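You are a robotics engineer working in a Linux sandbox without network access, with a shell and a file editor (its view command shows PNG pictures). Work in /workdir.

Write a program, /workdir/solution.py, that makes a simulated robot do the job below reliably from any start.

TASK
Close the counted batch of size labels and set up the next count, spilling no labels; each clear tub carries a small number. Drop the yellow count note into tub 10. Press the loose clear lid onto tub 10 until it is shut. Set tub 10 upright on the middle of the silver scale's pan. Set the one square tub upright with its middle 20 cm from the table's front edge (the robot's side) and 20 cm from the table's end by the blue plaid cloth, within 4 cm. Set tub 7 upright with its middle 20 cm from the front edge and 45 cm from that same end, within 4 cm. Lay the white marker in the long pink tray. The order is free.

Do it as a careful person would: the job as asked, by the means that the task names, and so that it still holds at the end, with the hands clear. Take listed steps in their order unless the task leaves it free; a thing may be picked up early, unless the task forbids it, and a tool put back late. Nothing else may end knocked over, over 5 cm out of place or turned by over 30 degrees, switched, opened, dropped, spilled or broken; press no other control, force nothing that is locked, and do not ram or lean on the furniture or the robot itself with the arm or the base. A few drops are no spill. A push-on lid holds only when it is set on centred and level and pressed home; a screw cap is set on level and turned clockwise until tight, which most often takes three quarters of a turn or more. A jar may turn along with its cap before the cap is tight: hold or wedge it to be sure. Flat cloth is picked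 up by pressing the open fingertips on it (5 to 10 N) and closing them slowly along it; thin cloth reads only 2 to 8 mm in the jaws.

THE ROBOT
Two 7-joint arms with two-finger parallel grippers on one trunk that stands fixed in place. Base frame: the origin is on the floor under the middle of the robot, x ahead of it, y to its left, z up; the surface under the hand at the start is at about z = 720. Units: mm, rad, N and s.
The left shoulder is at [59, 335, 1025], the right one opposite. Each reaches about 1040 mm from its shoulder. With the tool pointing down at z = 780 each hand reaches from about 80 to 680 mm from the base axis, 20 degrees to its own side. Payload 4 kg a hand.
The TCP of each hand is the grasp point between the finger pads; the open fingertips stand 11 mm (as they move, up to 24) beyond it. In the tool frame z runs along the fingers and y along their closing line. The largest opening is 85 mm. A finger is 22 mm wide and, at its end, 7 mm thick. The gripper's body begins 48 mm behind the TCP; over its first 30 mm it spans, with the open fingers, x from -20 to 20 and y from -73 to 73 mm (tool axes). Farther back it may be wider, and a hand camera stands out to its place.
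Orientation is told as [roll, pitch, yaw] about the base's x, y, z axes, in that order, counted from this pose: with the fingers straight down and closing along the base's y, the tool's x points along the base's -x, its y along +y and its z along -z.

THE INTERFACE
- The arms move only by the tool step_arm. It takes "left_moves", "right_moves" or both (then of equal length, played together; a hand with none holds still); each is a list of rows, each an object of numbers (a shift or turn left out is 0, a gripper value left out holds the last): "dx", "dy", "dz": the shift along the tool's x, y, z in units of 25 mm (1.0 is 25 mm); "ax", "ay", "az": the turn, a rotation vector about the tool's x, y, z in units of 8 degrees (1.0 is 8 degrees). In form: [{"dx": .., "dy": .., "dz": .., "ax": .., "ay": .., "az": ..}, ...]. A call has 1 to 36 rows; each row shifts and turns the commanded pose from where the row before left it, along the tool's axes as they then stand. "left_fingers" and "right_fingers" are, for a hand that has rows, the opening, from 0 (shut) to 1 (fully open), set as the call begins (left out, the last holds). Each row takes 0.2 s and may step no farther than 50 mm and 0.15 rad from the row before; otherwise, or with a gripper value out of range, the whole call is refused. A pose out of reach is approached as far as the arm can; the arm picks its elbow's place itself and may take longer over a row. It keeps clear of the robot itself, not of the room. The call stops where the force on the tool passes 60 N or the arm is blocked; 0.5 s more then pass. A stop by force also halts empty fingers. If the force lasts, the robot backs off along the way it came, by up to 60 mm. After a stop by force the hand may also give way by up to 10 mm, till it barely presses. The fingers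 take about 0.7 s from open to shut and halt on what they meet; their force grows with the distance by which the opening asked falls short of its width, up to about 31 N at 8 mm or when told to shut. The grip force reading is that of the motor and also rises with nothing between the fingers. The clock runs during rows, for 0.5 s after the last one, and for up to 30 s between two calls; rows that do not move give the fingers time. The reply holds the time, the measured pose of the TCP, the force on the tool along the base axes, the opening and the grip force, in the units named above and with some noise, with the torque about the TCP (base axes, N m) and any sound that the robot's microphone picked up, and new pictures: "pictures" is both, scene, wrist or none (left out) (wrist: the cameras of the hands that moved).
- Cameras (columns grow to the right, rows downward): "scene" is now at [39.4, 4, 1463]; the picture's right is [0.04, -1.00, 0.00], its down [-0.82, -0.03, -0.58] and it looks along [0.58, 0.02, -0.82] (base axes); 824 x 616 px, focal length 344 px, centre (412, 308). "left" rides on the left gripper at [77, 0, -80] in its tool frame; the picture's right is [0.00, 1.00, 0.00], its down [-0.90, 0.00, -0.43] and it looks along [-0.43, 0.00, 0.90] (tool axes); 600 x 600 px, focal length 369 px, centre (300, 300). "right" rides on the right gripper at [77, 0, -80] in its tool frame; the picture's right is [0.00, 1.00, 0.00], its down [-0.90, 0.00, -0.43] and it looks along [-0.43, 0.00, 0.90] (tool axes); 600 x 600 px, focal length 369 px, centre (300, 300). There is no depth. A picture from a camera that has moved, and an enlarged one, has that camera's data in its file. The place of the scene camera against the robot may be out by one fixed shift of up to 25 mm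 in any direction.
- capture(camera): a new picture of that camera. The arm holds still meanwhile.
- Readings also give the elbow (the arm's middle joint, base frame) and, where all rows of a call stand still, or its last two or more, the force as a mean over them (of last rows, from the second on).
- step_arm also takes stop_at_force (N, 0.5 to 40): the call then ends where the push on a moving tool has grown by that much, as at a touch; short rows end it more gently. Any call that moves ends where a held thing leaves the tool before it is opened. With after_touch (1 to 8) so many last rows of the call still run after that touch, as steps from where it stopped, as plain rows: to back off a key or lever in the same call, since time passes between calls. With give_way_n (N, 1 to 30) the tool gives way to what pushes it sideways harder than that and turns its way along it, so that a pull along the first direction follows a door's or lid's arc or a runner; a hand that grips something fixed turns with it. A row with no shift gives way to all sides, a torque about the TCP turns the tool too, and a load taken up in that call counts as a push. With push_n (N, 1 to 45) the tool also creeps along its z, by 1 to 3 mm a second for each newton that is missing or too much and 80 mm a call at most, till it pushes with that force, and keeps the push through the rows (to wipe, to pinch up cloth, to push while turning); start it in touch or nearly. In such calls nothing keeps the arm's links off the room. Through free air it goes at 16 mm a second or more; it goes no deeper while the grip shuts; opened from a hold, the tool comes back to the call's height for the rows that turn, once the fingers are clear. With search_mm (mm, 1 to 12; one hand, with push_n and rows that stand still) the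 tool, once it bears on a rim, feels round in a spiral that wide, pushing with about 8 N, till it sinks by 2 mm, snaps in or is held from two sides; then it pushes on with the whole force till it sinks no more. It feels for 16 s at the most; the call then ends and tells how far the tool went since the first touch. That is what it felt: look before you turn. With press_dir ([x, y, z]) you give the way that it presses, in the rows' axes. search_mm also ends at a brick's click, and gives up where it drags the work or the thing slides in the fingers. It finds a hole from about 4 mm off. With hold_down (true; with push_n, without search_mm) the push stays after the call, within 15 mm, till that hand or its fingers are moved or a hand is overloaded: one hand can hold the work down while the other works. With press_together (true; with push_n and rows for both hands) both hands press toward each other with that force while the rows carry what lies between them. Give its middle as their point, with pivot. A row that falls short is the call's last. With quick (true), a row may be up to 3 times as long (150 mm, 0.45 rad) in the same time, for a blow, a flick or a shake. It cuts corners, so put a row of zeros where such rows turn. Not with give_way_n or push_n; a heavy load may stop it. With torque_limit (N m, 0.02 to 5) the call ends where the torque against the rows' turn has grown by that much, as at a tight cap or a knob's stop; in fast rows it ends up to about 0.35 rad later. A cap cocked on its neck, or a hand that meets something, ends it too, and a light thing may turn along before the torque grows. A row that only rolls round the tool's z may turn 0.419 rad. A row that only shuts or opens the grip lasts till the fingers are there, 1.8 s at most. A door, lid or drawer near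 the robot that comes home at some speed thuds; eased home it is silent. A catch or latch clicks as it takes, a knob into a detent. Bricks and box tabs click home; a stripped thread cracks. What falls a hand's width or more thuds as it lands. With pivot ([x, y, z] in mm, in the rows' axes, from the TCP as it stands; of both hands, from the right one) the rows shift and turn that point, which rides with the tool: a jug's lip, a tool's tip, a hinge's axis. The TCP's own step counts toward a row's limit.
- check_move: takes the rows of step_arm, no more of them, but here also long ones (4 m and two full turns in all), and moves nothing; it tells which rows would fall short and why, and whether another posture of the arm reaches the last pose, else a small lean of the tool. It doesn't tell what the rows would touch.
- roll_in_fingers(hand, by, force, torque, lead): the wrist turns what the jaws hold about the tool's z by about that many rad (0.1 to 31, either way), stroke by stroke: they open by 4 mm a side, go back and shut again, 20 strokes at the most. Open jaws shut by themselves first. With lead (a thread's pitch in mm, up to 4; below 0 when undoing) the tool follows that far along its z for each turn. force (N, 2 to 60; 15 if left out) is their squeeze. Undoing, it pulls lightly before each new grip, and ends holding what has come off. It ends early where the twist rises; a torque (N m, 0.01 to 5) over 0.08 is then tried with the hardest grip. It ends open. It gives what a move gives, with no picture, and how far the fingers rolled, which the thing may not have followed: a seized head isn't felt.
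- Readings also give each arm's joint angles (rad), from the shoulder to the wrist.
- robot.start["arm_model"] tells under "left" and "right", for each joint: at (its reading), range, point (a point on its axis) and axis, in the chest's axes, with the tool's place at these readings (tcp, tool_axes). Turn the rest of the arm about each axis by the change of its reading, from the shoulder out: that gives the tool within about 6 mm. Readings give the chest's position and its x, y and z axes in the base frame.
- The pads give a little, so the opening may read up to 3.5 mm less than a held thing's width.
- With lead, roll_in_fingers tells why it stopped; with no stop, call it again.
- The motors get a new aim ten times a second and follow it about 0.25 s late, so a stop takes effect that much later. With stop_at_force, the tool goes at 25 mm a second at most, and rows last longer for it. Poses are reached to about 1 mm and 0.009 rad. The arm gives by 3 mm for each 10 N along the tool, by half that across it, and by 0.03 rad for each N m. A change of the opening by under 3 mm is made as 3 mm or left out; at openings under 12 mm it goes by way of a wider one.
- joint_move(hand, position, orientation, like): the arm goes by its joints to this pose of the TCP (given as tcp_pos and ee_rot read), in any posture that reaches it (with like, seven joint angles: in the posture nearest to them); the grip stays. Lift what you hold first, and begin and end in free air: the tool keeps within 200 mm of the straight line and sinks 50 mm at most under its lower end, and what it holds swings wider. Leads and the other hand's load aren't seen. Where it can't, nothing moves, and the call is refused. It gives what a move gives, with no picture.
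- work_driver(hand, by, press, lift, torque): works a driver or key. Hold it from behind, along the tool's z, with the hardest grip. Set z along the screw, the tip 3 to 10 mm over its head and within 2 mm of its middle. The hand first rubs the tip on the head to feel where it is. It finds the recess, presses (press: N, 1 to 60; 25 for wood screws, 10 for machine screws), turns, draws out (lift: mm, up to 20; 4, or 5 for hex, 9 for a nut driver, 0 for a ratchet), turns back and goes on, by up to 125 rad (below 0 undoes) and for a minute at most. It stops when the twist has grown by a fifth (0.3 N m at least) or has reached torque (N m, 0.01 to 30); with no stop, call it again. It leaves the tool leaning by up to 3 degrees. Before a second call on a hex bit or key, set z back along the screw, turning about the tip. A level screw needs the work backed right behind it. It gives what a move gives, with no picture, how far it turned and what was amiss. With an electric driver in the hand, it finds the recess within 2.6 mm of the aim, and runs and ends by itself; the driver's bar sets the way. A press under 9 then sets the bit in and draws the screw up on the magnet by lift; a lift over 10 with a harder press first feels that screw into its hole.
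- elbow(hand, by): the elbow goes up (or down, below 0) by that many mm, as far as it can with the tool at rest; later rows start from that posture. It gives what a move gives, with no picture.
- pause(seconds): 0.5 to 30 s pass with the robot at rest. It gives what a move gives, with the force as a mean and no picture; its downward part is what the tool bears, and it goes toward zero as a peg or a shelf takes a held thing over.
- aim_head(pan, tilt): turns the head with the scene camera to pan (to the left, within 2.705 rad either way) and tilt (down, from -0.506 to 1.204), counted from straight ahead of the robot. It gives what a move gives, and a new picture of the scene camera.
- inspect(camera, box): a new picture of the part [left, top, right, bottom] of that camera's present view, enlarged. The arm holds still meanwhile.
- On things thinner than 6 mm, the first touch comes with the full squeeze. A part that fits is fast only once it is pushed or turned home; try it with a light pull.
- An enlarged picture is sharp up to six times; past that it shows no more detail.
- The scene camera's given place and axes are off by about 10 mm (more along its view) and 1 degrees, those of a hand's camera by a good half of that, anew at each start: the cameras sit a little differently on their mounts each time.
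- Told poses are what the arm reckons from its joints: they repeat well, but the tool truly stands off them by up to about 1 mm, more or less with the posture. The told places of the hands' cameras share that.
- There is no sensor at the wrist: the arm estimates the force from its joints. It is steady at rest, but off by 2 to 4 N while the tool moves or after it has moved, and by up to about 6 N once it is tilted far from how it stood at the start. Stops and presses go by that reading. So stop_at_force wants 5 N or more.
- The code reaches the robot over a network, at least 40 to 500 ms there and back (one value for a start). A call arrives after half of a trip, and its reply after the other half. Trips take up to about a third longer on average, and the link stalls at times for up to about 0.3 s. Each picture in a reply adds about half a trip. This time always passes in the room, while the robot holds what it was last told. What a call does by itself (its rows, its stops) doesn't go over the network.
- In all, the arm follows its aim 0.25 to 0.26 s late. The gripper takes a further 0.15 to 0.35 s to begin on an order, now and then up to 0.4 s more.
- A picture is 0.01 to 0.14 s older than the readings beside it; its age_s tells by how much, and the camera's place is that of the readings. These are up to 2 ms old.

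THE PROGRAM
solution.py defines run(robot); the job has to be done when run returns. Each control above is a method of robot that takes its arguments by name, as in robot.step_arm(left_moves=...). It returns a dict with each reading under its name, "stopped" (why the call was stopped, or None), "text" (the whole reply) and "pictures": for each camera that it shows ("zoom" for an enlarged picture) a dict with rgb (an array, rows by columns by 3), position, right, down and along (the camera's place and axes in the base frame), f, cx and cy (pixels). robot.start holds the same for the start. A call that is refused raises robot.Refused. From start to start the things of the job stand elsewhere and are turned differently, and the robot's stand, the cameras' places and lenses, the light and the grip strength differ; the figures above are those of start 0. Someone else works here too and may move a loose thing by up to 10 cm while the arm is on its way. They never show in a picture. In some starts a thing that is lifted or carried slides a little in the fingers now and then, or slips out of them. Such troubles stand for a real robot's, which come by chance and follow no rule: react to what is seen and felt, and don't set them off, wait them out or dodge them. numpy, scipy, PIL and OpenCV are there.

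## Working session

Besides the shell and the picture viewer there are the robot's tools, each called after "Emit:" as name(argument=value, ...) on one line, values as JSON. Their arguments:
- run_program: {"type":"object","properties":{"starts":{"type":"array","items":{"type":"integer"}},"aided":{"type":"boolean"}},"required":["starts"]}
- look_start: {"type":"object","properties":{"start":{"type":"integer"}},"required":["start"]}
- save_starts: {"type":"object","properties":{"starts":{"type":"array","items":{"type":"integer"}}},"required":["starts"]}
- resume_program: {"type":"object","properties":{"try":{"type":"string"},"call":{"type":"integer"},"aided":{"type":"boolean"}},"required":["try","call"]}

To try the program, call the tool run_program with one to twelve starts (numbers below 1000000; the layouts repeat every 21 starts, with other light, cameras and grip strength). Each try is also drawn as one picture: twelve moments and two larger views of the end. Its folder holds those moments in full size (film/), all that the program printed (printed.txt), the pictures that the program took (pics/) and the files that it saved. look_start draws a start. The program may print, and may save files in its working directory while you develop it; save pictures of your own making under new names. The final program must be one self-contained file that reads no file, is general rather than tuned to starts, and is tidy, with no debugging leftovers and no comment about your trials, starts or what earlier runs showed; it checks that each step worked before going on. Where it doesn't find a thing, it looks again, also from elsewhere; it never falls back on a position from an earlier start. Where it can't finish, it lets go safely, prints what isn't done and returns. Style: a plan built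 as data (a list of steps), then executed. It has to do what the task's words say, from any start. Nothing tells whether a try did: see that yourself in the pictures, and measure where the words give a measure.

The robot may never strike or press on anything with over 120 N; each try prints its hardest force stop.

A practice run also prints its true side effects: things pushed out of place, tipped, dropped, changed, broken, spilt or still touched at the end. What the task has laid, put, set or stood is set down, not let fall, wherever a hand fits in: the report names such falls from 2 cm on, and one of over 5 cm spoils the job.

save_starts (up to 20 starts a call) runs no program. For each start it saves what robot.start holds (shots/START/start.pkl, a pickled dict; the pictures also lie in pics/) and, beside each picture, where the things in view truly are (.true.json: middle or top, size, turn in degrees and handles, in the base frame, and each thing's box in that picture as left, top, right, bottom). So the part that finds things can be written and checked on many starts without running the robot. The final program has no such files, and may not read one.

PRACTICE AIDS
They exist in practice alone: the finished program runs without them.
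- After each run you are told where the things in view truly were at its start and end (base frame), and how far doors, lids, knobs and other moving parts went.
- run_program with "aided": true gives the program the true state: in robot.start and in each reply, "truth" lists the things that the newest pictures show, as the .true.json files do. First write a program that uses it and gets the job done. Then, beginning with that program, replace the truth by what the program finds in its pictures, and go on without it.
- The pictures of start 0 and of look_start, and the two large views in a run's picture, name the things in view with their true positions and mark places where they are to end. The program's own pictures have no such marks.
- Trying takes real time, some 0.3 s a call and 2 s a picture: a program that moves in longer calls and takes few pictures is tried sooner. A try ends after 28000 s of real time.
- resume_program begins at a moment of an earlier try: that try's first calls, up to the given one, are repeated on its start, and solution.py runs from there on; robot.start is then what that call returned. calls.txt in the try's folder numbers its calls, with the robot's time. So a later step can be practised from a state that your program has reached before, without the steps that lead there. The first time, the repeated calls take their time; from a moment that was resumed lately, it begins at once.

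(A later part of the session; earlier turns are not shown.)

View /workdir/my/a.png

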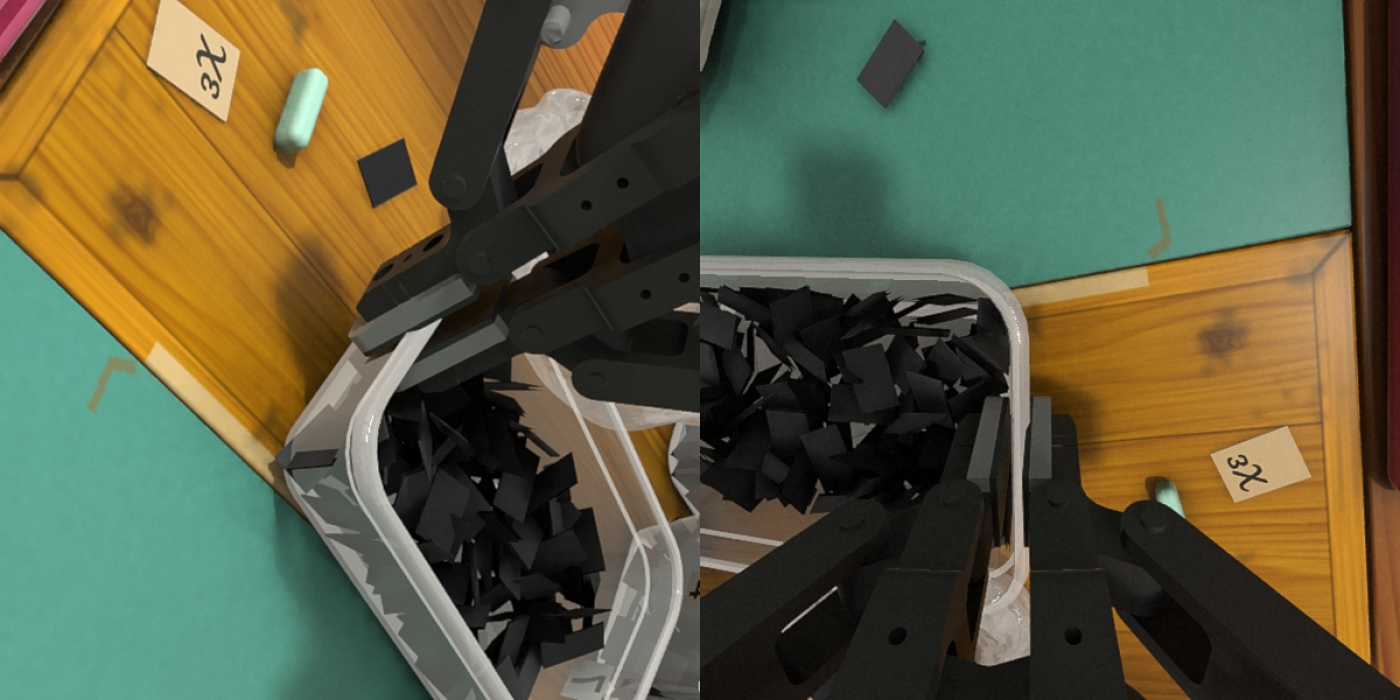

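```bash
cd /workdir && ls dev && wc -l dev/p*.py && cat dev/build.sh && cat dev/xr.sh && cat /tmp/x3.py
```

```text
base.py
build.sh
c1.py
c2.py
c3.py
c4.py
c5.py
c6.py
cands.pkl
cands2.pkl
debug.py
dims.py
e.py
e1.py
e2.py
e3.py
e4.py
e5.py
e6.py
e7.py
ed.py
final_v1.py
k1.py
kin.py
lc.sh
lg.sh
lib.py
mk.sh
mont.py
mounts.pkl
p1_motion.py
p2_vision.py
p3_hand.py
p4_world.py
p5_job.py
pm.py
q1.py
q10.py
q11.py
q12.py
q13.py
q14.py
q15.py
q16.py
q17.py
q18.py
q19.py
q2.py
q20.py
q21.py
q22.py
q23.py
q3.py
q4.py
q5.py
q6.py
q7.py
q8.py
q9.py
show.py
shut.pkl
sm.py
t1.py
t2.py
v1.py
v2.py
v3.py
x1.py
x2.py
xa.py
xb.py
xd.sh
xdata.py
xdrop.py
xf.sh
xfast.py
xlib.py
xp.sh
xr.sh
xs.py
xt.py
y0.py
y1.py
y2.py
y3.py
  202 dev/p1_motion.py
  429 dev/p2_vision.py
  197 dev/p3_hand.py
  260 dev/p4_world.py
  513 dev/p5_job.py
    9 dev/pm.py
 1610 total
#!/bin/sh
# build.sh [extra files...]: parts + extras -> solution.py
cd /workdir; cat dev/p[0-9]_*.py "$@" > solution.py; python3 -m pyflakes solution.py 2>/dev/null | head; python3 -c "import ast;ast.parse(open('solution.py').read())"; wc -l solution.py
#!/bin/sh
# xr.sh exp.py run : parts + debug + world restored from that run's log (for resume); exp defines exp(w)
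cd /workdir; python3 - $2 > /tmp/model.py <<'PY'
import pickle,sys,re,numpy as np
run=sys.argv[1]; n=int(run.split('start')[1])%21
s=pickle.load(open(f'shots/{n}/start.pkl','rb'))
def L(x): return {k:L(v) for k,v in x.items()} if isinstance(x,dict) else np.asarray(x).tolist()
print("_MODEL =",L({k:s[k] for k in ('arm_model','chest position','chest axes')}))
log=open(f'runs/{run}/log.txt').read()
num=lambda t:[float(x) for x in t.split()]
print('_MOUNTS =',[(num(m[1]),num(m[2])) for m in re.finditer(r'mount \w+ \[(.*?)\] \[(.*?)\]',log)][:2])
m=re.search(r'table \[(.*?)\] (\S+)',log); print('_TABLE =',(num(m[1]),float(m[2])))
print('_WHERE =',{m[1]:(num(m[2]),float(m[3])) for m in re.finditer(r'survey (.*?) \[(.*?)\] (\S+)',log)})
print('''
def _run(robot):
    robot.start.update(_MODEL); w=World(robot)
    if 'left_tcp_pos' not in robot.start: w.link('pause',seconds=0.5)
    for h,(p,r) in zip(w.hands,_MOUNTS): h.mount=Pose(np.array(p),cv2.Rodrigues(np.radians(r))[0])
    w.table=level(*_TABLE); w.corner=TableCorner("the table", 280, -450, 0, 0, wooden)
    for s in THINGS:
        if s.name in _WHERE: w.where[s]=level(*_WHERE[s.name])
    exp(w)
def hide(w):
    h=w.working; h.rise(); h.swing(Pose(np.array([200,700*h.sign,1040.]),down(90*h.sign))); w.link('aim_head',pan=2.6,tilt=-0.5)
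''')
PY
cat dev/p[0-9]_*.py dev/debug.py /tmp/model.py $1 > solution.py
def exp(w):
    h=w.working=w.hands[0]; o=w.hands[1]
    pt=np.array([760,-20,730.])
    o.swing(o.vantage(pt,330,ray=np.array([0.55,0.55,-0.63]),slants=(0,12)))
    r=w.link('capture',camera='right'); o.magnify(pt,110)
    r2=w.link('capture',camera='left')
    seen=set()
    for t in r['truth']+r2['truth']:
        c=t.get('centre') or [0,0,0]
        if tuple(c) in seen: continue
        seen.add(tuple(c))
        if 700<c[0]<830 and -170<c[1]<35: print(t['name'],c,t.get('tilt'),max([k[2] for k in t.get('own_corners',[[0,0,0]])]), min([k[0] for k in t.get('own_corners',[[0,0,0]])]))
    print(h.pose.p,h.opening)
    o.swing(o.rest)
    w.link('aim_head',pan=2.6,tilt=-0.5)
```

```bash
cd /workdir && cat dev/p5*.py
```

```text
# ---------------------------------------------------------------- taking and setting down

HOVER = 110.0
SLIDE = 22.0                # a thing may slide or sag this far down in the fingers
LID_WELL = 3.3              # the lid's sunken middle lies this far under its outline


@dataclass
class Grip:
    hold: Pose              # the tool in the thing's frame
    opening: float          # with which the jaws come up to the thing
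    widths: tuple           # what they read once they have it
    cost: float
    feel: bool = False      # the fingertips first feel for the surface under them


def wall_grips(shape, pose):
    """An open tub is pinched by the middle of a wall, best the one toward the robot."""
    for side, flip, lean in product(range(4), (90, -90), (0, -12, 12, -25, 25)):
        out = heading(90 * side)
        half = (shape.length, shape.width)[side % 2] / 2 - 3
        axes = turn(np.cross(Z, out), 11) @ turn(out, lean) @ down(90 * side + flip)
        cost = abs(lean) / 15 + half / 40 + 3 * (pose.R @ out)[0]
        yield Grip(tips_at(half * out + 19.5 * axes[:, 2], axes), 28, (3, 11), cost)


def rim_grips(shape, pose):
    """The lid, and the tub under it, are pinched by the lid's raised rim, best a long side."""
    for side, flip in product(range(4), (90, -90)):
        half = (shape.length, shape.width)[side % 2] / 2 - 5
        hold = tips_at(half * heading(90 * side) - LID_WELL * Z, down(90 * side + flip))
        yield Grip(hold, 26, (8, 15), half / 8, feel=True)


def barrel_grips(shape, pose):
    """The marker is taken across its barrel, with the fingertips just clear of the table."""
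    for flip, roll, lean in product((0, 180), (0, -8, 8, -15, 15), (0, -12, 12, -22, 22, -32, 32)):
        axes = turn(X, roll) @ turn(Y, lean) @ down(flip)
        lowest = abs(axes[2, :2]) @ (11, 19)
        tips = 8 * X + axes[:, 2] * (shape.height - lowest) / -axes[2, 2]
        yield Grip(tips_at(tips, axes), 24, (9.5, 17), abs(roll) / 7 + (lean / 18) ** 2, feel=True)


GRIPS = {TUB_7: wall_grips, SQUARE_TUB: wall_grips, LID: rim_grips, SHUT_TUB: rim_grips,
         MARKER: barrel_grips}


@dataclass
class Carry:
    hand: Hand
    grip: Grip
    way: list               # the thing's poses from over its place to over the goal
    goal: Pose


def ways_over(world, shape, goal):
    """Ways for the thing, each as low as what stands in between allows, with their costs.

    It is best drawn toward the table's front first, out from among its neighbours."""
    start, underside = world.where[shape], shape.underside()
    front = -world.table.R[:, 0]
    pull = min(150.0, (goal.p - start.p) @ front)
    lowest = max(start.p[2] + 18, goal.p[2] + 10)
    for cost, via in [(2, [])] + [(0, [start.shifted(pull * front)])] * int(pull > 30):
        for z in np.arange(lowest, lowest + 100, 4):
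            way = [level(at_height(pose.p, z), pose.yaw) for pose in (start, *via, goal)]
            swept = np.array([pose.apply(underside) for pose in spaced(way, 12, 8)])
            if world.room(swept - (SLIDE - 8) * Z, [shape]) > 8:
                yield cost + (z - lowest) / 8 + abs(wrap(goal.yaw - start.yaw)) / 90, way
                break


def plan_carry(world, shape, goals):
    """The easiest hand, grip, way and goal, such that the arm reaches and the hand hits nothing."""
    start = world.where[shape]
    ways = [(cost + rank / 3, way, goal) for rank, goal in enumerate(goals)
            for cost, way in ways_over(world, shape, goal)]
    options = []
    for hand, grip in product(world.hands, GRIPS[shape](shape, start)):
        approach = [(start @ grip.hold).backed(HOVER), start @ grip.hold]
        room = world.hand_room(approach, grip.opening, [shape, *world.under(shape, start)])
        if room > 1 and hand.reaches(approach):
            for cost, way, goal in ways:
                stretch = sum(norm((pose @ grip.hold).p - hand.shoulder) for pose in (start, goal))
                twist = abs(wrap(approach[1].facing - hand.rest.facing))
                cost += grip.cost + stretch / 400 + twist / 300 + max(0.0, 12 - room) / 3
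                options.append((cost, Carry(hand, grip, way, goal)))
    options.sort(key=lambda option: option[0])
    for least_room, (_, plan) in product((8, 1), options):
        route = [pose @ plan.grip.hold for pose in (start, *plan.way, plan.goal)]
        route = [route[0].backed(HOVER), *route, route[-1].backed(60)]
        apart_from = [shape, *world.under(shape, plan.goal)]
        if (world.hand_room(route[2:], plan.grip.opening, apart_from) > least_room
                and plan.hand.reaches(route)):
            return plan
    raise Blocked(f"no hand can bring {shape.name} to its place")


def fetch(world, shape, plan):
    """Takes the thing and carries it along the way; gives the tool's pose in the thing's frame."""
    hand, grip = world.use(plan.hand), plan.grip
    hand.travel((world.where[shape] @ grip.hold).backed(HOVER), grip.opening)
    pose = world.confirm(shape, hand)
    grasp = pose @ grip.hold
    hand.move(grasp.backed(35))
    if grip.feel:
        hand.feel(grasp)
        hand.move(hand.pose.shifted(0.7 * Z))
    else:
        hand.move(grasp, stride=10, stop_at_force=8)
    hold = pose.inverse() @ hand.pose
    if not grip.widths[0] < hand.grip(0) < grip.widths[1]:
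        raise Trouble(f"the jaws read {hand.opening:.1f} mm on {shape.name}")
    hand.taken_at, world.carried = hand.pose, (shape, hold)
    hand.move(level(at_height(pose.p, plan.way[0].p[2]), pose.yaw) @ hold, stride=8)
    hand.move(*(pose @ hold for pose in plan.way[1:]), stride=20)
    if not grip.widths[0] < hand.opening < grip.widths[1]:
        hand.taken_at = None
        raise Trouble(f"{shape.name} is no longer in the jaws")
    return hold


def release(world, pose, opening):
    """Opens the fingers; the thing is expected in this pose."""
    hand, (shape, _) = world.working, world.carried
    hand.taken_at = world.carried = None
    world.note_place(shape, pose)
    hand.grip(opening)


def see_to_rest(world, shape):
    """Leaves tub 10, or the lid on it, only once it stands still and clear of the fingers.

    As the labels give way under the note, the light tub may slide whenever it has been touched.
    The fingers stay in its way to stop it, then ease off from it to see whether it stays."""
    hand, pose = world.working, world.where[shape]
    clear = pose.inverse() @ hand.pose
    for _ in range(6):
        views, at_rest = hand.wait_for_rest()
        seen, share = match_around(shape, views, pose, in_sight=0.35)
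        if share > 0.4 and max(np.divide(seen.gap(pose), (2.5, 2))) > 1:
            pose = world.note_place(shape, seen)
            now = pose.inverse() @ hand.pose
            turned = now.toward(clear, 10 / max(now.gap(clear)[1], 10))
            hand.move(pose @ Pose(now.p + np.clip(clear.p - now.p, -8, 8), turned.R), stride=3)
        elif at_rest:
            break
    hand.move(hand.pose.shifted(40 * Z), stride=10)
    return pose


def release_rim(world, pose):
    """Lets go of the lid's rim, with one fingertip kept just over the floor of its well."""
    hand, (shape, _) = world.working, world.carried
    release(world, pose, 24)
    hand.lower(hand.pose.shifted(-4 * Z), early=4)
    hand.ease_off()
    see_to_rest(world, shape)


def transfer(world, shape, goals, onto=None):
    """Brings a thing, just seen, to the easiest of these poses that is free."""
    goals = [goal for goal in goals if set(world.under(shape, goal)) <= {onto}]
    if not goals:
        raise Blocked(f"the place for {shape.name} is taken")
    plan = plan_carry(world, shape, goals)
    landing = plan.goal @ fetch(world, shape, plan)
    if plan.hand.lower(landing.shifted(Z), early=4) > SLIDE:
        raise Trouble(f"{shape.name} met something on its way down")
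    if shape is SHUT_TUB:
        release_rim(world, plan.goal)
    else:
        release(world, plan.goal, 19 if shape is MARKER else plan.grip.opening)
        plan.hand.move(plan.hand.pose.backed(30), stride=10)


def stands_at(pose, point, mm):
    return norm((pose.p - point)[:2]) < mm and abs(pose.p[2] - point[2]) < 6 and pose.tilt < 4


# ---------------------------------------------------------------- the note

NOTE_INSET = 6.0            # the note's middle lies this far inside the table's end to be pinched


def note_pinch(world, hand, table, point):
    """The way in to pinch the note where it overhangs the table's end; None if out of reach."""
    out = world.side * table.R[:, 1]
    for skew in (0, 8, 16):
        axes = turn(Z, skew * world.side) @ turn(np.cross(Z, out), 62) @ down(table.yaw + 180)
        beyond = 3 + skew / 5 - (point - table.p) @ out
        pinch = tips_at(at_height(point + beyond * out, TABLE_Z + 2), axes)
        route = [pinch.backed(40).shifted(70 * Z), pinch.backed(40), pinch]
        if hand.reaches(route):
            return route
    return None


def slide_note(world, hand):
    """Slides the note under shut fingertips until it overhangs the table's end."""
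    note, table = world.where[NOTE], world.table
    yaws = sorted(range(45, 240, 15), key=lambda yaw: abs(yaw - 180))
    for spin, from_front, yaw in product((0, 90, -90, 180), (100, 140, 180, 220, 60), yaws):
        goal = level(world.on_table(from_front, NOTE_INSET, NOTE.height),
                     note.yaw + wrap(table.yaw - note.yaw, 90) + spin)
        axes = down(table.yaw + yaw * world.side)
        end = tips_at(world.on_table(from_front, NOTE_INSET + 8), axes)
        route = [(note @ goal.inverse() @ end).backed(HOVER), note @ goal.inverse() @ end, end]
        if (world.hand_room(route, 0) > 5 and hand.reaches(route)
                and note_pinch(world, hand, table, goal.p)):
            break
    else:
        raise Blocked("the note has no free way to the table's end")
    hand.travel(route[0], 0)
    start = world.confirm(NOTE, hand) @ goal.inverse() @ end
    hand.move(start.backed(15))
    hand.feel(start)
    world.where[NOTE] = goal
    hand.follow([Pose(at_height(end.p, hand.pose.p[2]), end.R)], 15, push_n=4)
    hand.follow([hand.pose.backed(30)], 10)


def take_note(world, hand):
    for _ in range(3):
        note = world.locate(NOTE, hand)
        table = fit(world.corner, [world.last_view], world.table)
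        inset = world.side * (table.p - note.p) @ table.R[:, 1]
        route = note_pinch(world, hand, table, note.p)
        if inset < NOTE_INSET + 4 and abs(wrap(note.yaw - table.yaw, 90)) < 15 and route:
            break
        slide_note(world, hand)
    else:
        raise Trouble("the note does not slide to the table's end")
    hand.travel(route[0].shifted(60 * Z), 30)
    hand.move(*route[:2])
    hand.move(route[2], stride=10, stop_at_force=8)
    width = hand.grip(0)
    if not 0.5 < width < 5:
        raise Trouble(f"the jaws read {width:.1f} mm on the note")
    inward = -world.side * table.R[:, 1]
    hand.taken_at = route[2].shifted(100 * inward + 15 * Z)
    world.carried = (NOTE, note.inverse() @ hand.pose)
    hand.move(route[2].shifted(15 * Z), stride=10)
    hand.move(route[2].shifted(100 * inward + 60 * Z), stride=20)
    hand.move(Pose(note.p + 130 * (inward + Z), down(table.yaw + 180)), stride=25)


def way_to_drop(hand, tub):
    """From where the hand is to over the tub, aslant down to near the labels, and upright there.

    Let go like that, the note falls flat onto the labels instead of cutting in between them."""
    ways = []
    for end, flip in product((tub, tub @ HALF_TURN), (90, -90)):
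        drop = end @ tips_at((8, 0, -8.5), turn(Y, 39) @ down(flip))
        inside = end @ tips_at(-15 * Z, down(flip) @ turn(Y, 22))
        over = end @ tips_at(76 * Z, down(flip))
        ways.append([hand.pose, over, drop.shifted(55 * Z), drop, inside])
    ways.sort(key=lambda way: way[0].gap(way[1])[1])
    return max(ways, key=lambda way: min(hand.arm.margin(way), 0.25))


def drop_note(world):
    hand = world.hands[int(world.side < 0)]
    tub = world.locate(TUB_10, hand)
    take_note(world, hand)
    hand.move(way_to_drop(hand, tub)[1], stride=25)
    if not world.is_still_there(TUB_10, hand):
        world.locate(TUB_10, hand)
    tub = world.where[TUB_10]
    _, *approach, drop, inside = way_to_drop(hand, tub)
    hand.move(*approach, stride=25)
    hand.move(drop, stride=10, stop_at_force=8)
    if hand.opening < 0.5:
        hand.taken_at = None
        raise Trouble("the note is no longer in the jaws")
    release(world, standing(NOTE, tub), 18)
    hand.move(inside, stride=10)
    see_to_rest(world, TUB_10)


def note_is_in_tub(world):
    """The note left the fingers over tub 10, and shows in there or else nowhere beside it."""
    tub, note = world.where.get(TUB_10), world.where.get(NOTE)
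    if not world.note_dropped and tub and note and TUB_10.distance(tub, note.p) < 0:
        tub = world.locate(TUB_10)
        floor = tub.apply(grid(np.arange(-70, 70), np.arange(-45, 45), -35))
        if np.sum(world.last_view.sample(yellow, floor) > NOTE_YELLOW) < 60:
            for note in world.candidates(NOTE, world.survey()):
                if TUB_10.distance(tub, note.p) > 0 and world.examine(NOTE, note, None, False):
                    world.where[NOTE] = note
                    return False
        world.note_dropped = True
        del world.where[NOTE]
    return world.note_dropped


# ---------------------------------------------------------------- the lid

def lid_seats(tub):
    seat = level(at_height(tub.p, TABLE_Z + LID_ON_TUB), tub.yaw)
    return [seat, seat @ HALF_TURN]


def lid_has_snapped(world):
    return "snap" in world.link.heard


def sight_seat(world, hand, hold, seat):
    """From a look that shows both the held lid and the tub's rim: the lid's seat, and its hold."""
    aside = 23 * hold.R[:, 0] + 22 * heading(bearing(hold.p)) + 45 * Z
    for _ in range(3):
        hand.move(seat @ hold.shifted(aside), stride=15)
        views = [hand.look()]
        lid = fit(LID, views, hand.pose @ hold.inverse())
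        tub, share = match_around(TUB_10, views, world.where[TUB_10], in_sight=0.45)
        if support(LID, views, lid)[0] < 0.6:
            raise Trouble("the lid has shifted in the fingers")
        if share < 0.6:
            break
        world.where[TUB_10] = tub
        expected, seat = seat, min(lid_seats(tub), key=lambda pose: pose.gap(lid)[1])
        if max(np.divide(seat.gap(expected), (8, 5))) < 1:
            return seat, lid.inverse() @ hand.pose
    raise Trouble("tub 10 is no longer where it was")


def set_lid_on(world):
    plan = plan_carry(world, LID, lid_seats(world.where[TUB_10]))
    hand = plan.hand
    seat, hold = sight_seat(world, hand, fetch(world, LID, plan), plan.goal)
    landing = seat @ hold
    hand.move(landing.shifted(25 * Z), landing.shifted(10 * Z), stride=10)
    hand.settle(landing.shifted(10 * Z))
    hand.lower(landing.shifted(Z), early=3)
    world.lid_is_on = True
    release_rim(world, seat)


def upright_over(hand, point):
    """A pose within reach that has the fingertips straight down at the point."""
    poses = [tips_at(point, down(hand.pose.facing + yaw)) for yaw in (0, 45, -45, 90, -90, 180)]
    return max(poses, key=lambda pose: hand.reaches([pose]))


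def press_lid(world):
    """Presses the middle of the lid till it is heard to snap."""
    lid = world.where[LID]
    hand = world.use(world.hand_for(lid.p))
    press = upright_over(hand, lid.p - LID_WELL * Z)
    hand.travel(press.backed(HOVER), 0)
    world.confirm(LID, hand)
    hand.move(press.backed(15))
    hand.feel(press)
    for force in (15, 30, 38):
        hand.step([{}] * 5, push_n=force)
        if lid_has_snapped(world):
            break
    hand.step([{}] * 5, push_n=6)
    hand.ease_off()
    lid = see_to_rest(world, LID)
    if not lid_has_snapped(world):
        world.lid_is_on = False
        world.note_place(TUB_10, standing(TUB_10, lid))
        raise Trouble("the lid did not snap")
    world.where[SHUT_TUB] = standing(SHUT_TUB, lid)
    del world.where[LID], world.where[TUB_10]


def find_lid(world):
    """A lid that was lost on its way may lean on tub 10; the tub is then drawn from under it."""
    try:
        return world.locate(LID)
    except Blocked:
        if LID not in world.known_at or norm(world.where[LID].p - world.where[TUB_10].p) > 160:
            raise
    tub, hand = world.locate(TUB_10), world.working
    away = heading(bearing(tub.p - world.known_at[LID]))
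    reach = min((55, 28) / (abs(away @ tub.R[:, :2]) + 1e-9))
    inside = upright_over(hand, tub.p + reach * away - 15 * Z)
    hand.travel(inside.backed(HOVER), 0)
    hand.move(inside.backed(50))
    hand.move(inside, inside.shifted(95 * away), stride=10, stop_at_force=8)
    world.note_place(TUB_10, tub.shifted(80 * away))
    hand.rise()
    return world.locate(LID)


def shut_tub(world):
    lid = find_lid(world)
    if not (world.lid_is_on or lid_has_snapped(world)):
        if lid.p[2] < TABLE_Z + 30:
            world.locate(TUB_10)
        set_lid_on(world)
        lid = world.locate(LID)
    if abs(lid.p[2] - TABLE_Z - LID_ON_TUB) > 6 or lid.tilt > 4:
        world.lid_is_on = False
        raise Trouble("the lid does not lie level on the tub's rim")
    press_lid(world)


def tub_is_shut(world):
    return SHUT_TUB in world.where


# ---------------------------------------------------------------- the other steps

def pan_middle(world):
    return world.where[SCALE].apply([-18, 0, SHUT_TUB.height])


def weigh_tub(world):
    goals = [level(pan_middle(world), world.where[SCALE].yaw + yaw) for yaw in (0, 180, 90, 270)]
    transfer(world, SHUT_TUB, goals, SCALE)


def tub_is_on_scale(world):
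    world.locate(SCALE)
    return stands_at(world.locate(SHUT_TUB), pan_middle(world), 10)


def set_tub(world, shape, from_front, from_end):
    point = world.on_table(from_front, from_end, shape.height)
    transfer(world, shape, [level(point, world.where[shape].yaw + yaw) for yaw in (0, 30, -30)])


def tub_is_set(world, shape, from_front, from_end):
    return stands_at(world.locate(shape), world.on_table(from_front, from_end, shape.height), 18)


def lay_marker(world):
    tray = world.where[TRAY]
    places = [level((along, 0, MARKER_IN_TRAY - TRAY.height), yaw)
              for along in (0, 40, -40, 80, -80) for yaw in (0, 180)]
    goals = [tray @ place @ level((-MARKER.beyond[0] / 2, 0, 0), 0) for place in places]
    transfer(world, MARKER, goals, TRAY)


def marker_is_in_tray(world):
    tray = world.locate(TRAY)
    marker = tray.inverse() @ world.locate(MARKER)
    return bool(np.all(abs(marker.apply([[-52, 0, 0], [77, 0, 0]])[:, :2]) < (205, 13)))


# ---------------------------------------------------------------- the plan

@dataclass
class Step:
    words: str
    act: object
    check: object           # looks, and tells whether the step's aim holds
    arguments: tuple = ()
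    needs: object = None    # the act of a step that has to be done before


PLAN = [
    Step("lay the marker in the tray", lay_marker, marker_is_in_tray),
    Step("drop the note into tub 10", drop_note, note_is_in_tub),
    Step("press the lid onto tub 10", shut_tub, tub_is_shut, needs=drop_note),
    Step("set tub 10 on the scale", weigh_tub, tub_is_on_scale, needs=shut_tub),
    Step("set the square tub in its place", set_tub, tub_is_set, (SQUARE_TUB, 200, 200)),
    Step("set tub 7 in its place", set_tub, tub_is_set, (TUB_7, 200, 450)),
]
TRIES = 4                   # at one step, before the next is taken up
ROUNDS = 3                  # through the plan; the last one finds nothing left to do


def recover(world, words, trouble):
    print(f"{words}: {trouble}")
    try:
        world.let_go()
    except world.troubles as further:
        print(f"{words}: {further}")


def perform(world, step):
    """Looks whether the step's aim holds and acts till it does; tells whether it holds."""
    for tries_left in range(TRIES, -1, -1):
        try:
            if step.check(world, *step.arguments):
                return True
            if tries_left:
                world.acts += 1
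                step.act(world, *step.arguments)
        except world.troubles as trouble:
            recover(world, step.words, trouble)
            if isinstance(trouble, Blocked):
                break
    return False


def work_through(world):
    """Goes through the plan until a round needs no act; gives the steps that are not done."""
    for _ in range(ROUNDS):
        undone, acts_before = [], world.acts
        for step in PLAN:
            if step.needs in [other.act for other in undone] or not perform(world, step):
                undone.append(step)
        if world.acts == acts_before:
            break
    return undone


def run(robot):
    world = World(robot)
    stock = Step("look over the table", World.take_stock, World.has_stock)
    undone = work_through(world) if perform(world, stock) else PLAN
    perform(world, Step("take the hands away", World.park, World.is_parked))
    for step in undone:
        print(f"Not done: {step.words}.")
    if not undone:
        print("All steps are done.")
```

```bash
cd /workdir && cat dev/p3*.py dev/p4*.py
```

```text
# ---------------------------------------------------------------- a hand

CAMERA = np.array([77.0, 0.0, -80.0])
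SIGHT = turn(Y, -15) @ Z    # a line of sight of the hand camera that passes clear of the fingers


@cache
def hand_points(opening):
    """Points that fill out the fingers, the gripper's body and the camera, in the tool frame."""
    body = np.array(list(product((-38, 38), (-55, 55), (-80, -150))))
    camera = CAMERA + np.array(list(product((-25, 25), (-48, 48), (-30, 16))))
    points = [a + part * (b - a) for corners in gripper_parts(opening) + [body, camera]
              for a, b in combinations(corners, 2) for part in (0, 0.5, 1)]
    return np.unique(np.round(points), axis=0)


def spaced(route, mm, degrees):
    """The poses of a route, filled in to no more than this far apart."""
    poses = [route[0]]
    for a, b in zip(route, route[1:]):
        count = max(1, math.ceil(max(np.divide(a.gap(b), (mm, degrees)))))
        poses += [a.toward(b, (k + 1) / count) for k in range(count)]
    return poses


class Hand:
    def __init__(self, link, side):
        self.link, self.side = link, side
        self.sign = 1 if side == "left" else -1
        self.arm = Kinematics(link.robot.start, side)
        self.shoulder = np.array([59.0, 335.0 * self.sign, 1025.0])
        self.rest = Pose(np.array([400.0, 520.0 * self.sign, 1040.0]), down(90 * self.sign))
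        self.mount = None
        self.taken_at = None        # where the hand closed on what it holds

    @property
    def pose(self):
        readings = self.link.readings
        axes = Rotation.from_euler("xyz", readings[f"{self.side}_ee_rot"]).as_matrix()
        return Pose(np.array(readings[f"{self.side}_tcp_pos"], float), axes @ FINGERS_DOWN)

    @property
    def opening(self):
        return min(max(self.link.readings[f"{self.side}_grip_width"], 0.0), OPEN)

    def step(self, rows, opening=None, **options):
        options[f"{self.side}_moves"] = rows
        if opening is not None:
            options[f"{self.side}_fingers"] = opening / OPEN
        reply = self.link("step_arm", **options)
        if "left the tool" in (reply["stopped"] or ""):
            self.taken_at = None
            raise Trouble(f"what the {self.side} hand held has left its fingers")
        return reply

    def follow(self, route, stride, **options):
        """Moves in straight lines, stride mm to a row; tells why it stopped, or None."""
        poses = spaced([self.pose, *route], stride, min(7.0, max(2.0, stride / 4)))
        steps = [a.inverse() @ b for a, b in zip(poses, poses[1:])]
        rows = [dict(zip(("dx", "dy", "dz", "ax", "ay", "az"),
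                         np.r_[step.p / 25, np.degrees(rotvec(step.R)) / 8].tolist()))
                for step in steps]
        for first in range(0, len(rows), 36):
            stopped = self.step(rows[first:first + 36], **options)["stopped"]
            if stopped:
                return stopped
        return None

    def move(self, *route, stride=35, **options):
        stopped = self.follow(route, stride, **options)
        if stopped:
            raise Trouble(f"the {self.side} hand met something: {stopped}")
        if self.pose.gap(route[-1])[0] > 8:
            raise Trouble(f"the {self.side} hand did not get where it was sent")

    def settle(self, goal):
        for _ in range(3):
            if max(np.divide(self.pose.gap(goal), (0.6, 0.4))) > 1:
                self.move(goal, stride=10)

    def lower(self, goal, early):
        """Goes slowly down to the goal or to a touch, and gives how far above the goal it ended.

        A touch that comes more than early mm too soon is felt for once more."""
        for _ in range(2):
            self.follow([goal], 2.5, stop_at_force=5)
            short = self.pose.p[2] - goal.p[2]
            if short < early:
                break
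        return short

    def feel(self, expected):
        """Brings the fingertips onto the surface that they should meet at about this pose."""
        self.move(expected.shifted(6 * Z), stride=10, stop_at_force=8)
        if not 1.5 < self.lower(expected.shifted(-6 * Z), early=10) < 10:
            raise Trouble(f"the {self.side} hand did not feel the surface where it should be")

    def ease_off(self):
        """Lifts the fingertips off what they press on, by about a millimetre at most."""
        pressed = self.pose.p[2]
        for _ in range(12):
            if self.pose.p[2] < pressed + 0.6:
                self.move(self.pose.shifted(0.8 * Z))

    def grip(self, opening):
        self.step([{}], opening)
        self.step([{}])
        return self.opening

    def rise(self):
        """Draws the hand back along its fingers, and up to the height for travel."""
        here = self.pose
        if here.p[2] < TRAVEL_Z - 5:
            out = here.backed(min(60.0, TRAVEL_Z - here.p[2]))
            routes = [[out, Pose(at_height(out.p, TRAVEL_Z) - inward * heading(bearing(
                out.p - self.shoulder)), out.R)] for inward in (0, 40, 80)]
            self.follow(max(routes, key=lambda route: min(self.arm.margin(route), 0.1)), 35)

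    def travel(self, goal, opening=OPEN):
        """Takes the hand over everything to a pose in free air; what it holds, it keeps."""
        mm, degrees = self.pose.gap(goal)
        low = min(self.pose.p[2], goal.p[2]) < TABLE_Z + 125
        if mm > (30 if low else 150) or degrees > 25 or self.arm.margin([self.pose, goal]) < 0.1:
            self.rise()
            self.swing(Pose(at_height(goal.p, max(goal.p[2], TRAVEL_Z)), goal.R))
        if self.taken_at is None and abs(self.opening - opening) > 3:
            self.step([{}], opening)
        if max(np.divide(self.pose.gap(goal), (3, 2))) > 1:
            self.move(goal)

    def swing(self, goal):
        posture = self.arm.posture(goal)
        angles = Rotation.from_matrix(goal.R @ FINGERS_DOWN).as_euler("xyz")
        like = {} if posture is None else {"like": posture.tolist()}
        reply = self.link("joint_move", hand=self.side, position=goal.p.tolist(),
                          orientation=angles.tolist(), **like)
        if reply["stopped"]:
            raise Trouble(f"the {self.side} arm was stopped: {reply['stopped']}")

    def reaches(self, route, margin=0.15):
        """Whether the arm can come down to the route's first pose and follow it."""
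        first = route[0]
        above = Pose(at_height(first.p, max(first.p[2], TRAVEL_Z)), first.R)
        return self.arm.margin([above, *route]) > margin

    def vantage(self, point, distance, yaw=None, ray=-Z, slants=(0, 12, 24, 36)):
        """A pose within reach in which the camera sees the point, if may be along the ray."""
        yaw = self.pose.facing if yaw is None else yaw
        outward = heading(bearing(point - self.shoulder))
        options = []
        for slant, roll in product(slants, range(0, 360, 20)):
            sight = turn(np.cross(outward, Z), slant) @ ray
            upright = down(roll)
            axes = Rotation.align_vectors([sight], [upright @ SIGHT])[0].as_matrix() @ upright
            pose = Pose(point - distance * sight - axes @ CAMERA, axes)
            cost = slant / 8 + pose.tilt / 12 + abs(wrap(pose.facing - yaw)) / 80
            options.append((cost, pose))
        for _, pose in sorted(options, key=lambda option: option[0]):
            if pose.p[2] > TABLE_Z + 125 and self.reaches([pose], 0.25):
                return pose
        raise Trouble(f"the {self.side} hand cannot get a view of that place")

    def capture(self):
        picture = self.link("capture", camera=self.side)["pictures"][self.side]
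        return picture, self.pose, self.opening

    def look(self):
        picture, tool, opening = self.capture()
        return View(picture, self.mount, tool, opening)

    def wait_for_rest(self):
        """Waits a minute at most for the picture to stay the same; gives it, and whether it did."""
        earlier, same = self.look(), 0
        for _ in range(15):
            self.link("pause", seconds=4)
            view = self.look()
            earlier, same = (view, 0) if view.differs_from(earlier) else (earlier, same + 1)
            if same == 4:
                break
        return [view], same == 4

    def magnify(self, point, half=45):
        """An enlarged view of the place around a point."""
        readings = View(self.link.readings["pictures"][self.side], self.mount)
        column, row = np.clip(readings.pixels(point), half, 600 - half).astype(int).tolist()
        box = [column - half, row - half, column + half, row + half]
        return View(self.link("inspect", camera=self.side, box=box)["pictures"]["zoom"], self.mount)

    def put_back(self):
        """Brings what is held down again where it was taken."""
        if self.taken_at is not None:
            origin, self.taken_at = self.taken_at, None
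            over = Pose(at_height(origin.p, max(self.pose.p[2], origin.p[2] + 15)), origin.R)
            self.follow([over], 15, stop_at_force=8)
            self.lower(Pose(at_height(self.pose.p, origin.p[2]), self.pose.R), early=4)


# ---------------------------------------------------------------- keeping track of the things

THINGS = (NOTE, LID, TUB_10, TUB_7, SQUARE_TUB, SCALE, TRAY, MARKER)
# Looks at the table for each hand: ahead, to its own side, the camera's distance, the hand's yaw.
SURVEY = ((430, 330, 400, 100), (520, 170, 270, 40), (480, 40, 380, 100),
          (620, -50, 270, 140), (740, 90, 360, 180), (720, 340, 380, 170))
CLOSE = 230.0
STRAYS = 320.0              # a tub once seen close is not sought farther than this from there


def standing(shape, pose):
    """The thing's pose if it stands on the table at this place."""
    return level(at_height(pose.p, TABLE_Z + shape.height), pose.yaw)


def match(shape, views, guess, in_sight, loose=False):
    """The outline fitted near the guess, and how well the pictures bear it out.

    in_sight is the part of it that ought to be seen; a loose one may also lean or lie higher."""
    pose = fit(shape, views, guess)
    share, seen = support(shape, views, pose)
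    if loose and shape.band and share < 0.8:
        free = fit(shape, views, pose, LOOSE, (5.0, 4.0, 3.0, 2.0, 1.6, 1.6))
        free_share, free_seen = support(shape, views, free)
        rise = abs(free.p[2] - guess.p[2])
        if free_share > max(share + 0.15, 0.85) and rise < 25:
            flat = level(at_height(free.p, guess.p[2]), free.yaw)
            pose, share, seen = flat if free.tilt < 5 and rise < 7 else free, free_share, free_seen
    pose = vetted(shape, views, pose)
    return pose, 0.0 if pose is None else share * min(1.0, seen / in_sight)


def match_around(shape, views, known, in_sight):
    """The best match for a level thing that may have slid or turned a little."""
    guesses = search(shape, views, known.p, 70, (known.yaw - 44, known.yaw + 44), count=2)
    return max((match(shape, views, guess, in_sight) for guess in (known, *guesses)),
               key=lambda found: found[1])


class World:
    """Both hands, and where the things were last seen."""

    def __init__(self, robot):
        self.link = Link(robot)
        self.hands = [Hand(self.link, "left"), Hand(self.link, "right")]
        self.where = {}
        self.known_at = {}          # where each thing was last seen close, or set down
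        self.carried = None         # the thing in the working hand, and the tool in its frame
        self.note_dropped = False
        self.lid_is_on = False      # set on tub 10, as far as has been seen and felt
        self.corner = None          # the table's corner by the cloth, and its pose
        self.table = None
        self.side = 1
        self.working = None
        self.last_view = None
        self.acts = 0
        self.troubles = (Trouble, robot.Refused)

    def use(self, hand):
        """Makes room for this hand."""
        if self.working not in (None, hand):
            self.working.travel(self.working.rest)
        self.working = hand
        return hand

    def park(self):
        self.use(None)

    def is_parked(self):
        return self.working is None

    def hand_for(self, point):
        """The hand at work if the point is not far over on the other side, else the nearer one."""
        if self.working is not None and point[1] * self.working.sign > -80:
            return self.working
        return self.hands[int(point[1] < 0)]

    def survey(self):
        """Views of the whole work place; the first ones also calibrate the hand cameras."""
        shots = []
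        for hand, (ahead, aside, distance, yaw) in product(self.hands, SURVEY):
            point = np.array([ahead, aside * hand.sign, TABLE_Z])
            self.use(hand).travel(hand.vantage(point, distance, yaw * hand.sign))
            shots.append((hand, *hand.capture()))
        if self.hands[0].mount is None:
            self.hands[0].mount, self.hands[1].mount = find_mounts(
                [View(shot[1]) for shot in shots], [self.hands.index(shot[0]) for shot in shots])
        return [View(picture, hand.mount, tool, opening) for hand, picture, tool, opening in shots]

    def take_stock(self):
        for hand in self.hands:
            hand.rise()
            hand.swing(hand.rest)
        views = self.survey()
        self.side = cloth_side(views)
        self.corner = TableCorner("the table", 280, -450 * self.side, 0, 0, wooden)
        front_quarter = np.array([330, 480 * self.side, TABLE_Z])
        guesses = search(self.corner, views, front_quarter, 200, (-20, 20))
        self.table, share = match(self.corner, views, guesses[0], 0.6) if guesses else (None, 0.0)
        if share < 0.4:
            raise Trouble("the table's corner is not to be seen")
        for shape in THINGS:
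            for lead in self.candidates(shape, views, [TABLE_Z + shape.height])[:1]:
                self.where[shape] = lead

    def has_stock(self):
        return bool(self.where)

    def candidates(self, shape, views, heights=None):
        """The places on the table where the thing may be, the clearer and nearer ones first."""
        guesses = [guess for z in heights or self.heights(shape)
                   for guess in search(shape, views, at_height(WORK_MIDDLE, z), WORK_REACH, count=8)]
        matches = [match(shape, views, guess, in_sight=1.0) for guess in guesses
                   if min(self.from_edges(guess.p)) > -20 and self.is_borne(shape, guess)]
        matches = [(pose, share) for pose, share in matches if share > 0.35]
        matches.sort(key=lambda found: max(norm(found[0].p[:2]), 850) / 1500 - found[1])
        return [pose for pose, _ in matches[:5]]

    def leads(self, shape):
        if shape in self.where:
            yield self.where[shape]
        for lead in self.candidates(shape, self.survey()):
            known = shape.band and shape in self.known_at
            if not known or norm(lead.p - self.where[shape].p) < STRAYS:
                yield lead

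    def look_at(self, shape, pose, hand=None, aslant=False):
        """A close view, from above or aslant; the tray is to lie across the picture."""
        hand = self.use(hand or self.hand_for(pose.p))
        yaw = hand.pose.facing + 120 * aslant
        if shape is TRAY:
            yaw += wrap(pose.yaw + 90 - yaw, 180)
        distance = max(CLOSE, 0.8 * shape.length) + 40 * aslant
        hand.travel(hand.vantage(pose.p, distance, yaw, turn(X, -20 * aslant * hand.sign) @ -Z))
        self.last_view = hand.look()
        return self.last_view

    def heights(self, shape):
        """The heights at which the outline may be: on the table, or where the thing may stand."""
        others = {LID: [LID_ON_TUB], SHUT_TUB: [SCALE.height + SHUT_TUB.height],
                  MARKER: [MARKER_IN_TRAY]}
        return [TABLE_Z + height for height in [shape.height] + others.get(shape, [])]

    def is_borne(self, shape, pose):
        """Whether the height goes with the place: the shut tub stands high only on the scale."""
        if shape is not SHUT_TUB or SCALE not in self.where:
            return True
        over_scale = SCALE.distance(self.where[SCALE], at_height(pose.p, TABLE_Z)) < 0
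        return over_scale == (pose.p[2] > TABLE_Z + shape.height + 8)

    def examine(self, shape, lead, hand, aslant):
        """The thing's pose from a close look near the lead, or None."""
        for _ in range(3):
            views = [self.look_at(shape, lead, hand, aslant)]
            pose, share = match(shape, views, lead, shape.in_sight)
            if share < 0.88:
                guesses = [guess for z in self.heights(shape)
                           for guess in search(shape, views, at_height(lead.p, z), 125, count=2)]
                others = [match(shape, views, guess, shape.in_sight, loose=True)
                          for guess in guesses if self.is_borne(shape, guess)]
                pose, share = max([(pose, share), *others], key=lambda found: found[1])
            if share < 0.5 or norm(pose.p - lead.p) < 30:
                return pose if share > shape.sure else None
            lead = pose
        return None

    def locate(self, shape, hand=None):
        """Where the thing is now; if need be it is sought from other sides and all over."""
        unread = []
        for lead in self.leads(shape):
            pose = self.examine(shape, lead, hand, False) or self.examine(shape, lead, hand, True)
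            number = pose and self.number_on(shape, pose)
            if number == shape.number:
                return self.note_place(shape, pose)
            if pose and not number:
                unread.append(pose)
        if not unread:
            raise Blocked(f"{shape.name} is not to be seen")
        print(f"No number can be read on what looks like {shape.name}.")
        return self.note_place(shape, unread[0])

    def note_place(self, shape, pose):
        if shape is SCALE and shape in self.known_at and pose.gap(self.where[shape])[1] > 90:
            pose = pose @ HALF_TURN     # its display may be covered by now
        self.where[shape] = pose
        self.known_at[shape] = pose.p
        return pose

    def number_on(self, shape, pose):
        """The number on a tub's stickers, unless it was read in this place; None if illegible."""
        unmoved = shape in self.known_at and norm(self.known_at[shape] - pose.p) < 40
        if unmoved or not shape.number:
            return shape.number
        hand, numbers = self.working, []
        frames = [sticker(shape, end) for end in (pose, pose @ HALF_TURN)]
        frames.sort(key=lambda frame: norm(frame.p - hand.shoulder))
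        for aside, frame in product((0, 35, -35), frames):
            ray = (heading(bearing(frame.R[:, 2]) + aside) - 1.1 * Z) / math.hypot(1, 1.1)
            try:
                vantage = hand.vantage(frame.p, 290, ray=ray, slants=(0, 12))
            except Trouble:
                continue
            hand.travel(vantage)
            hand.look()
            numbers += filter(None, [read_number(hand.magnify(frame.p), frame)])
            if shape.number in numbers or len(numbers) > 1:
                break
        return numbers[-1] if numbers else None

    def is_still_there(self, shape, hand):
        """A last look from where the hand is; what is still in its place is noted more exactly."""
        known = self.where[shape]
        pose, share = match(shape, [hand.look()], known, in_sight=0.45, loose=True)
        if (share < shape.sure - 0.1 or norm((pose.p - known.p)[:2]) > 4
                or abs(wrap(pose.yaw - known.yaw)) > 4):
            return False
        self.where[shape] = pose
        return True

    def confirm(self, shape, hand):
        if not self.is_still_there(shape, hand):
            raise Trouble(f"{shape.name} is no longer where it was")
        return self.where[shape]

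    def let_go(self):
        """After a trouble: puts back what is still held, notes where it was left, gets clear."""
        hand, carried, self.carried = self.working, self.carried, None
        if hand is None:
            return
        hand.put_back()
        if carried is not None:
            shape, hold = carried
            self.where[shape] = standing(shape, hand.pose @ hold.inverse())
        if hand.opening < 20:
            hand.grip(hand.opening + 12)
        hand.rise()

    def room(self, points, apart_from=()):
        """How far these points stay from the known things."""
        return min((float(shape.distance(pose, points).min()) for shape, pose in self.where.items()
                    if shape not in (NOTE, *apart_from)), default=math.inf)

    def under(self, shape, pose):
        """The other things that this one touches in that pose."""
        underside = pose.apply(shape.underside())
        return [other for other, place in self.where.items()
                if other is not shape and other.distance(place, underside).min() < 2]

    def hand_room(self, route, opening, apart_from=()):
        swept = [pose.apply(hand_points(opening)) for pose in spaced(route, 25, 10)]
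        return self.room(np.array(swept), apart_from)

    def on_table(self, from_front, from_end, height=0.0):
        return self.table.apply([from_front, -from_end * self.side, height])

    def from_edges(self, point):
        """How far a point lies from the table's front edge, and from its end by the cloth."""
        return self.table.inverse().apply(point)[:2] * (1, -self.side)
```

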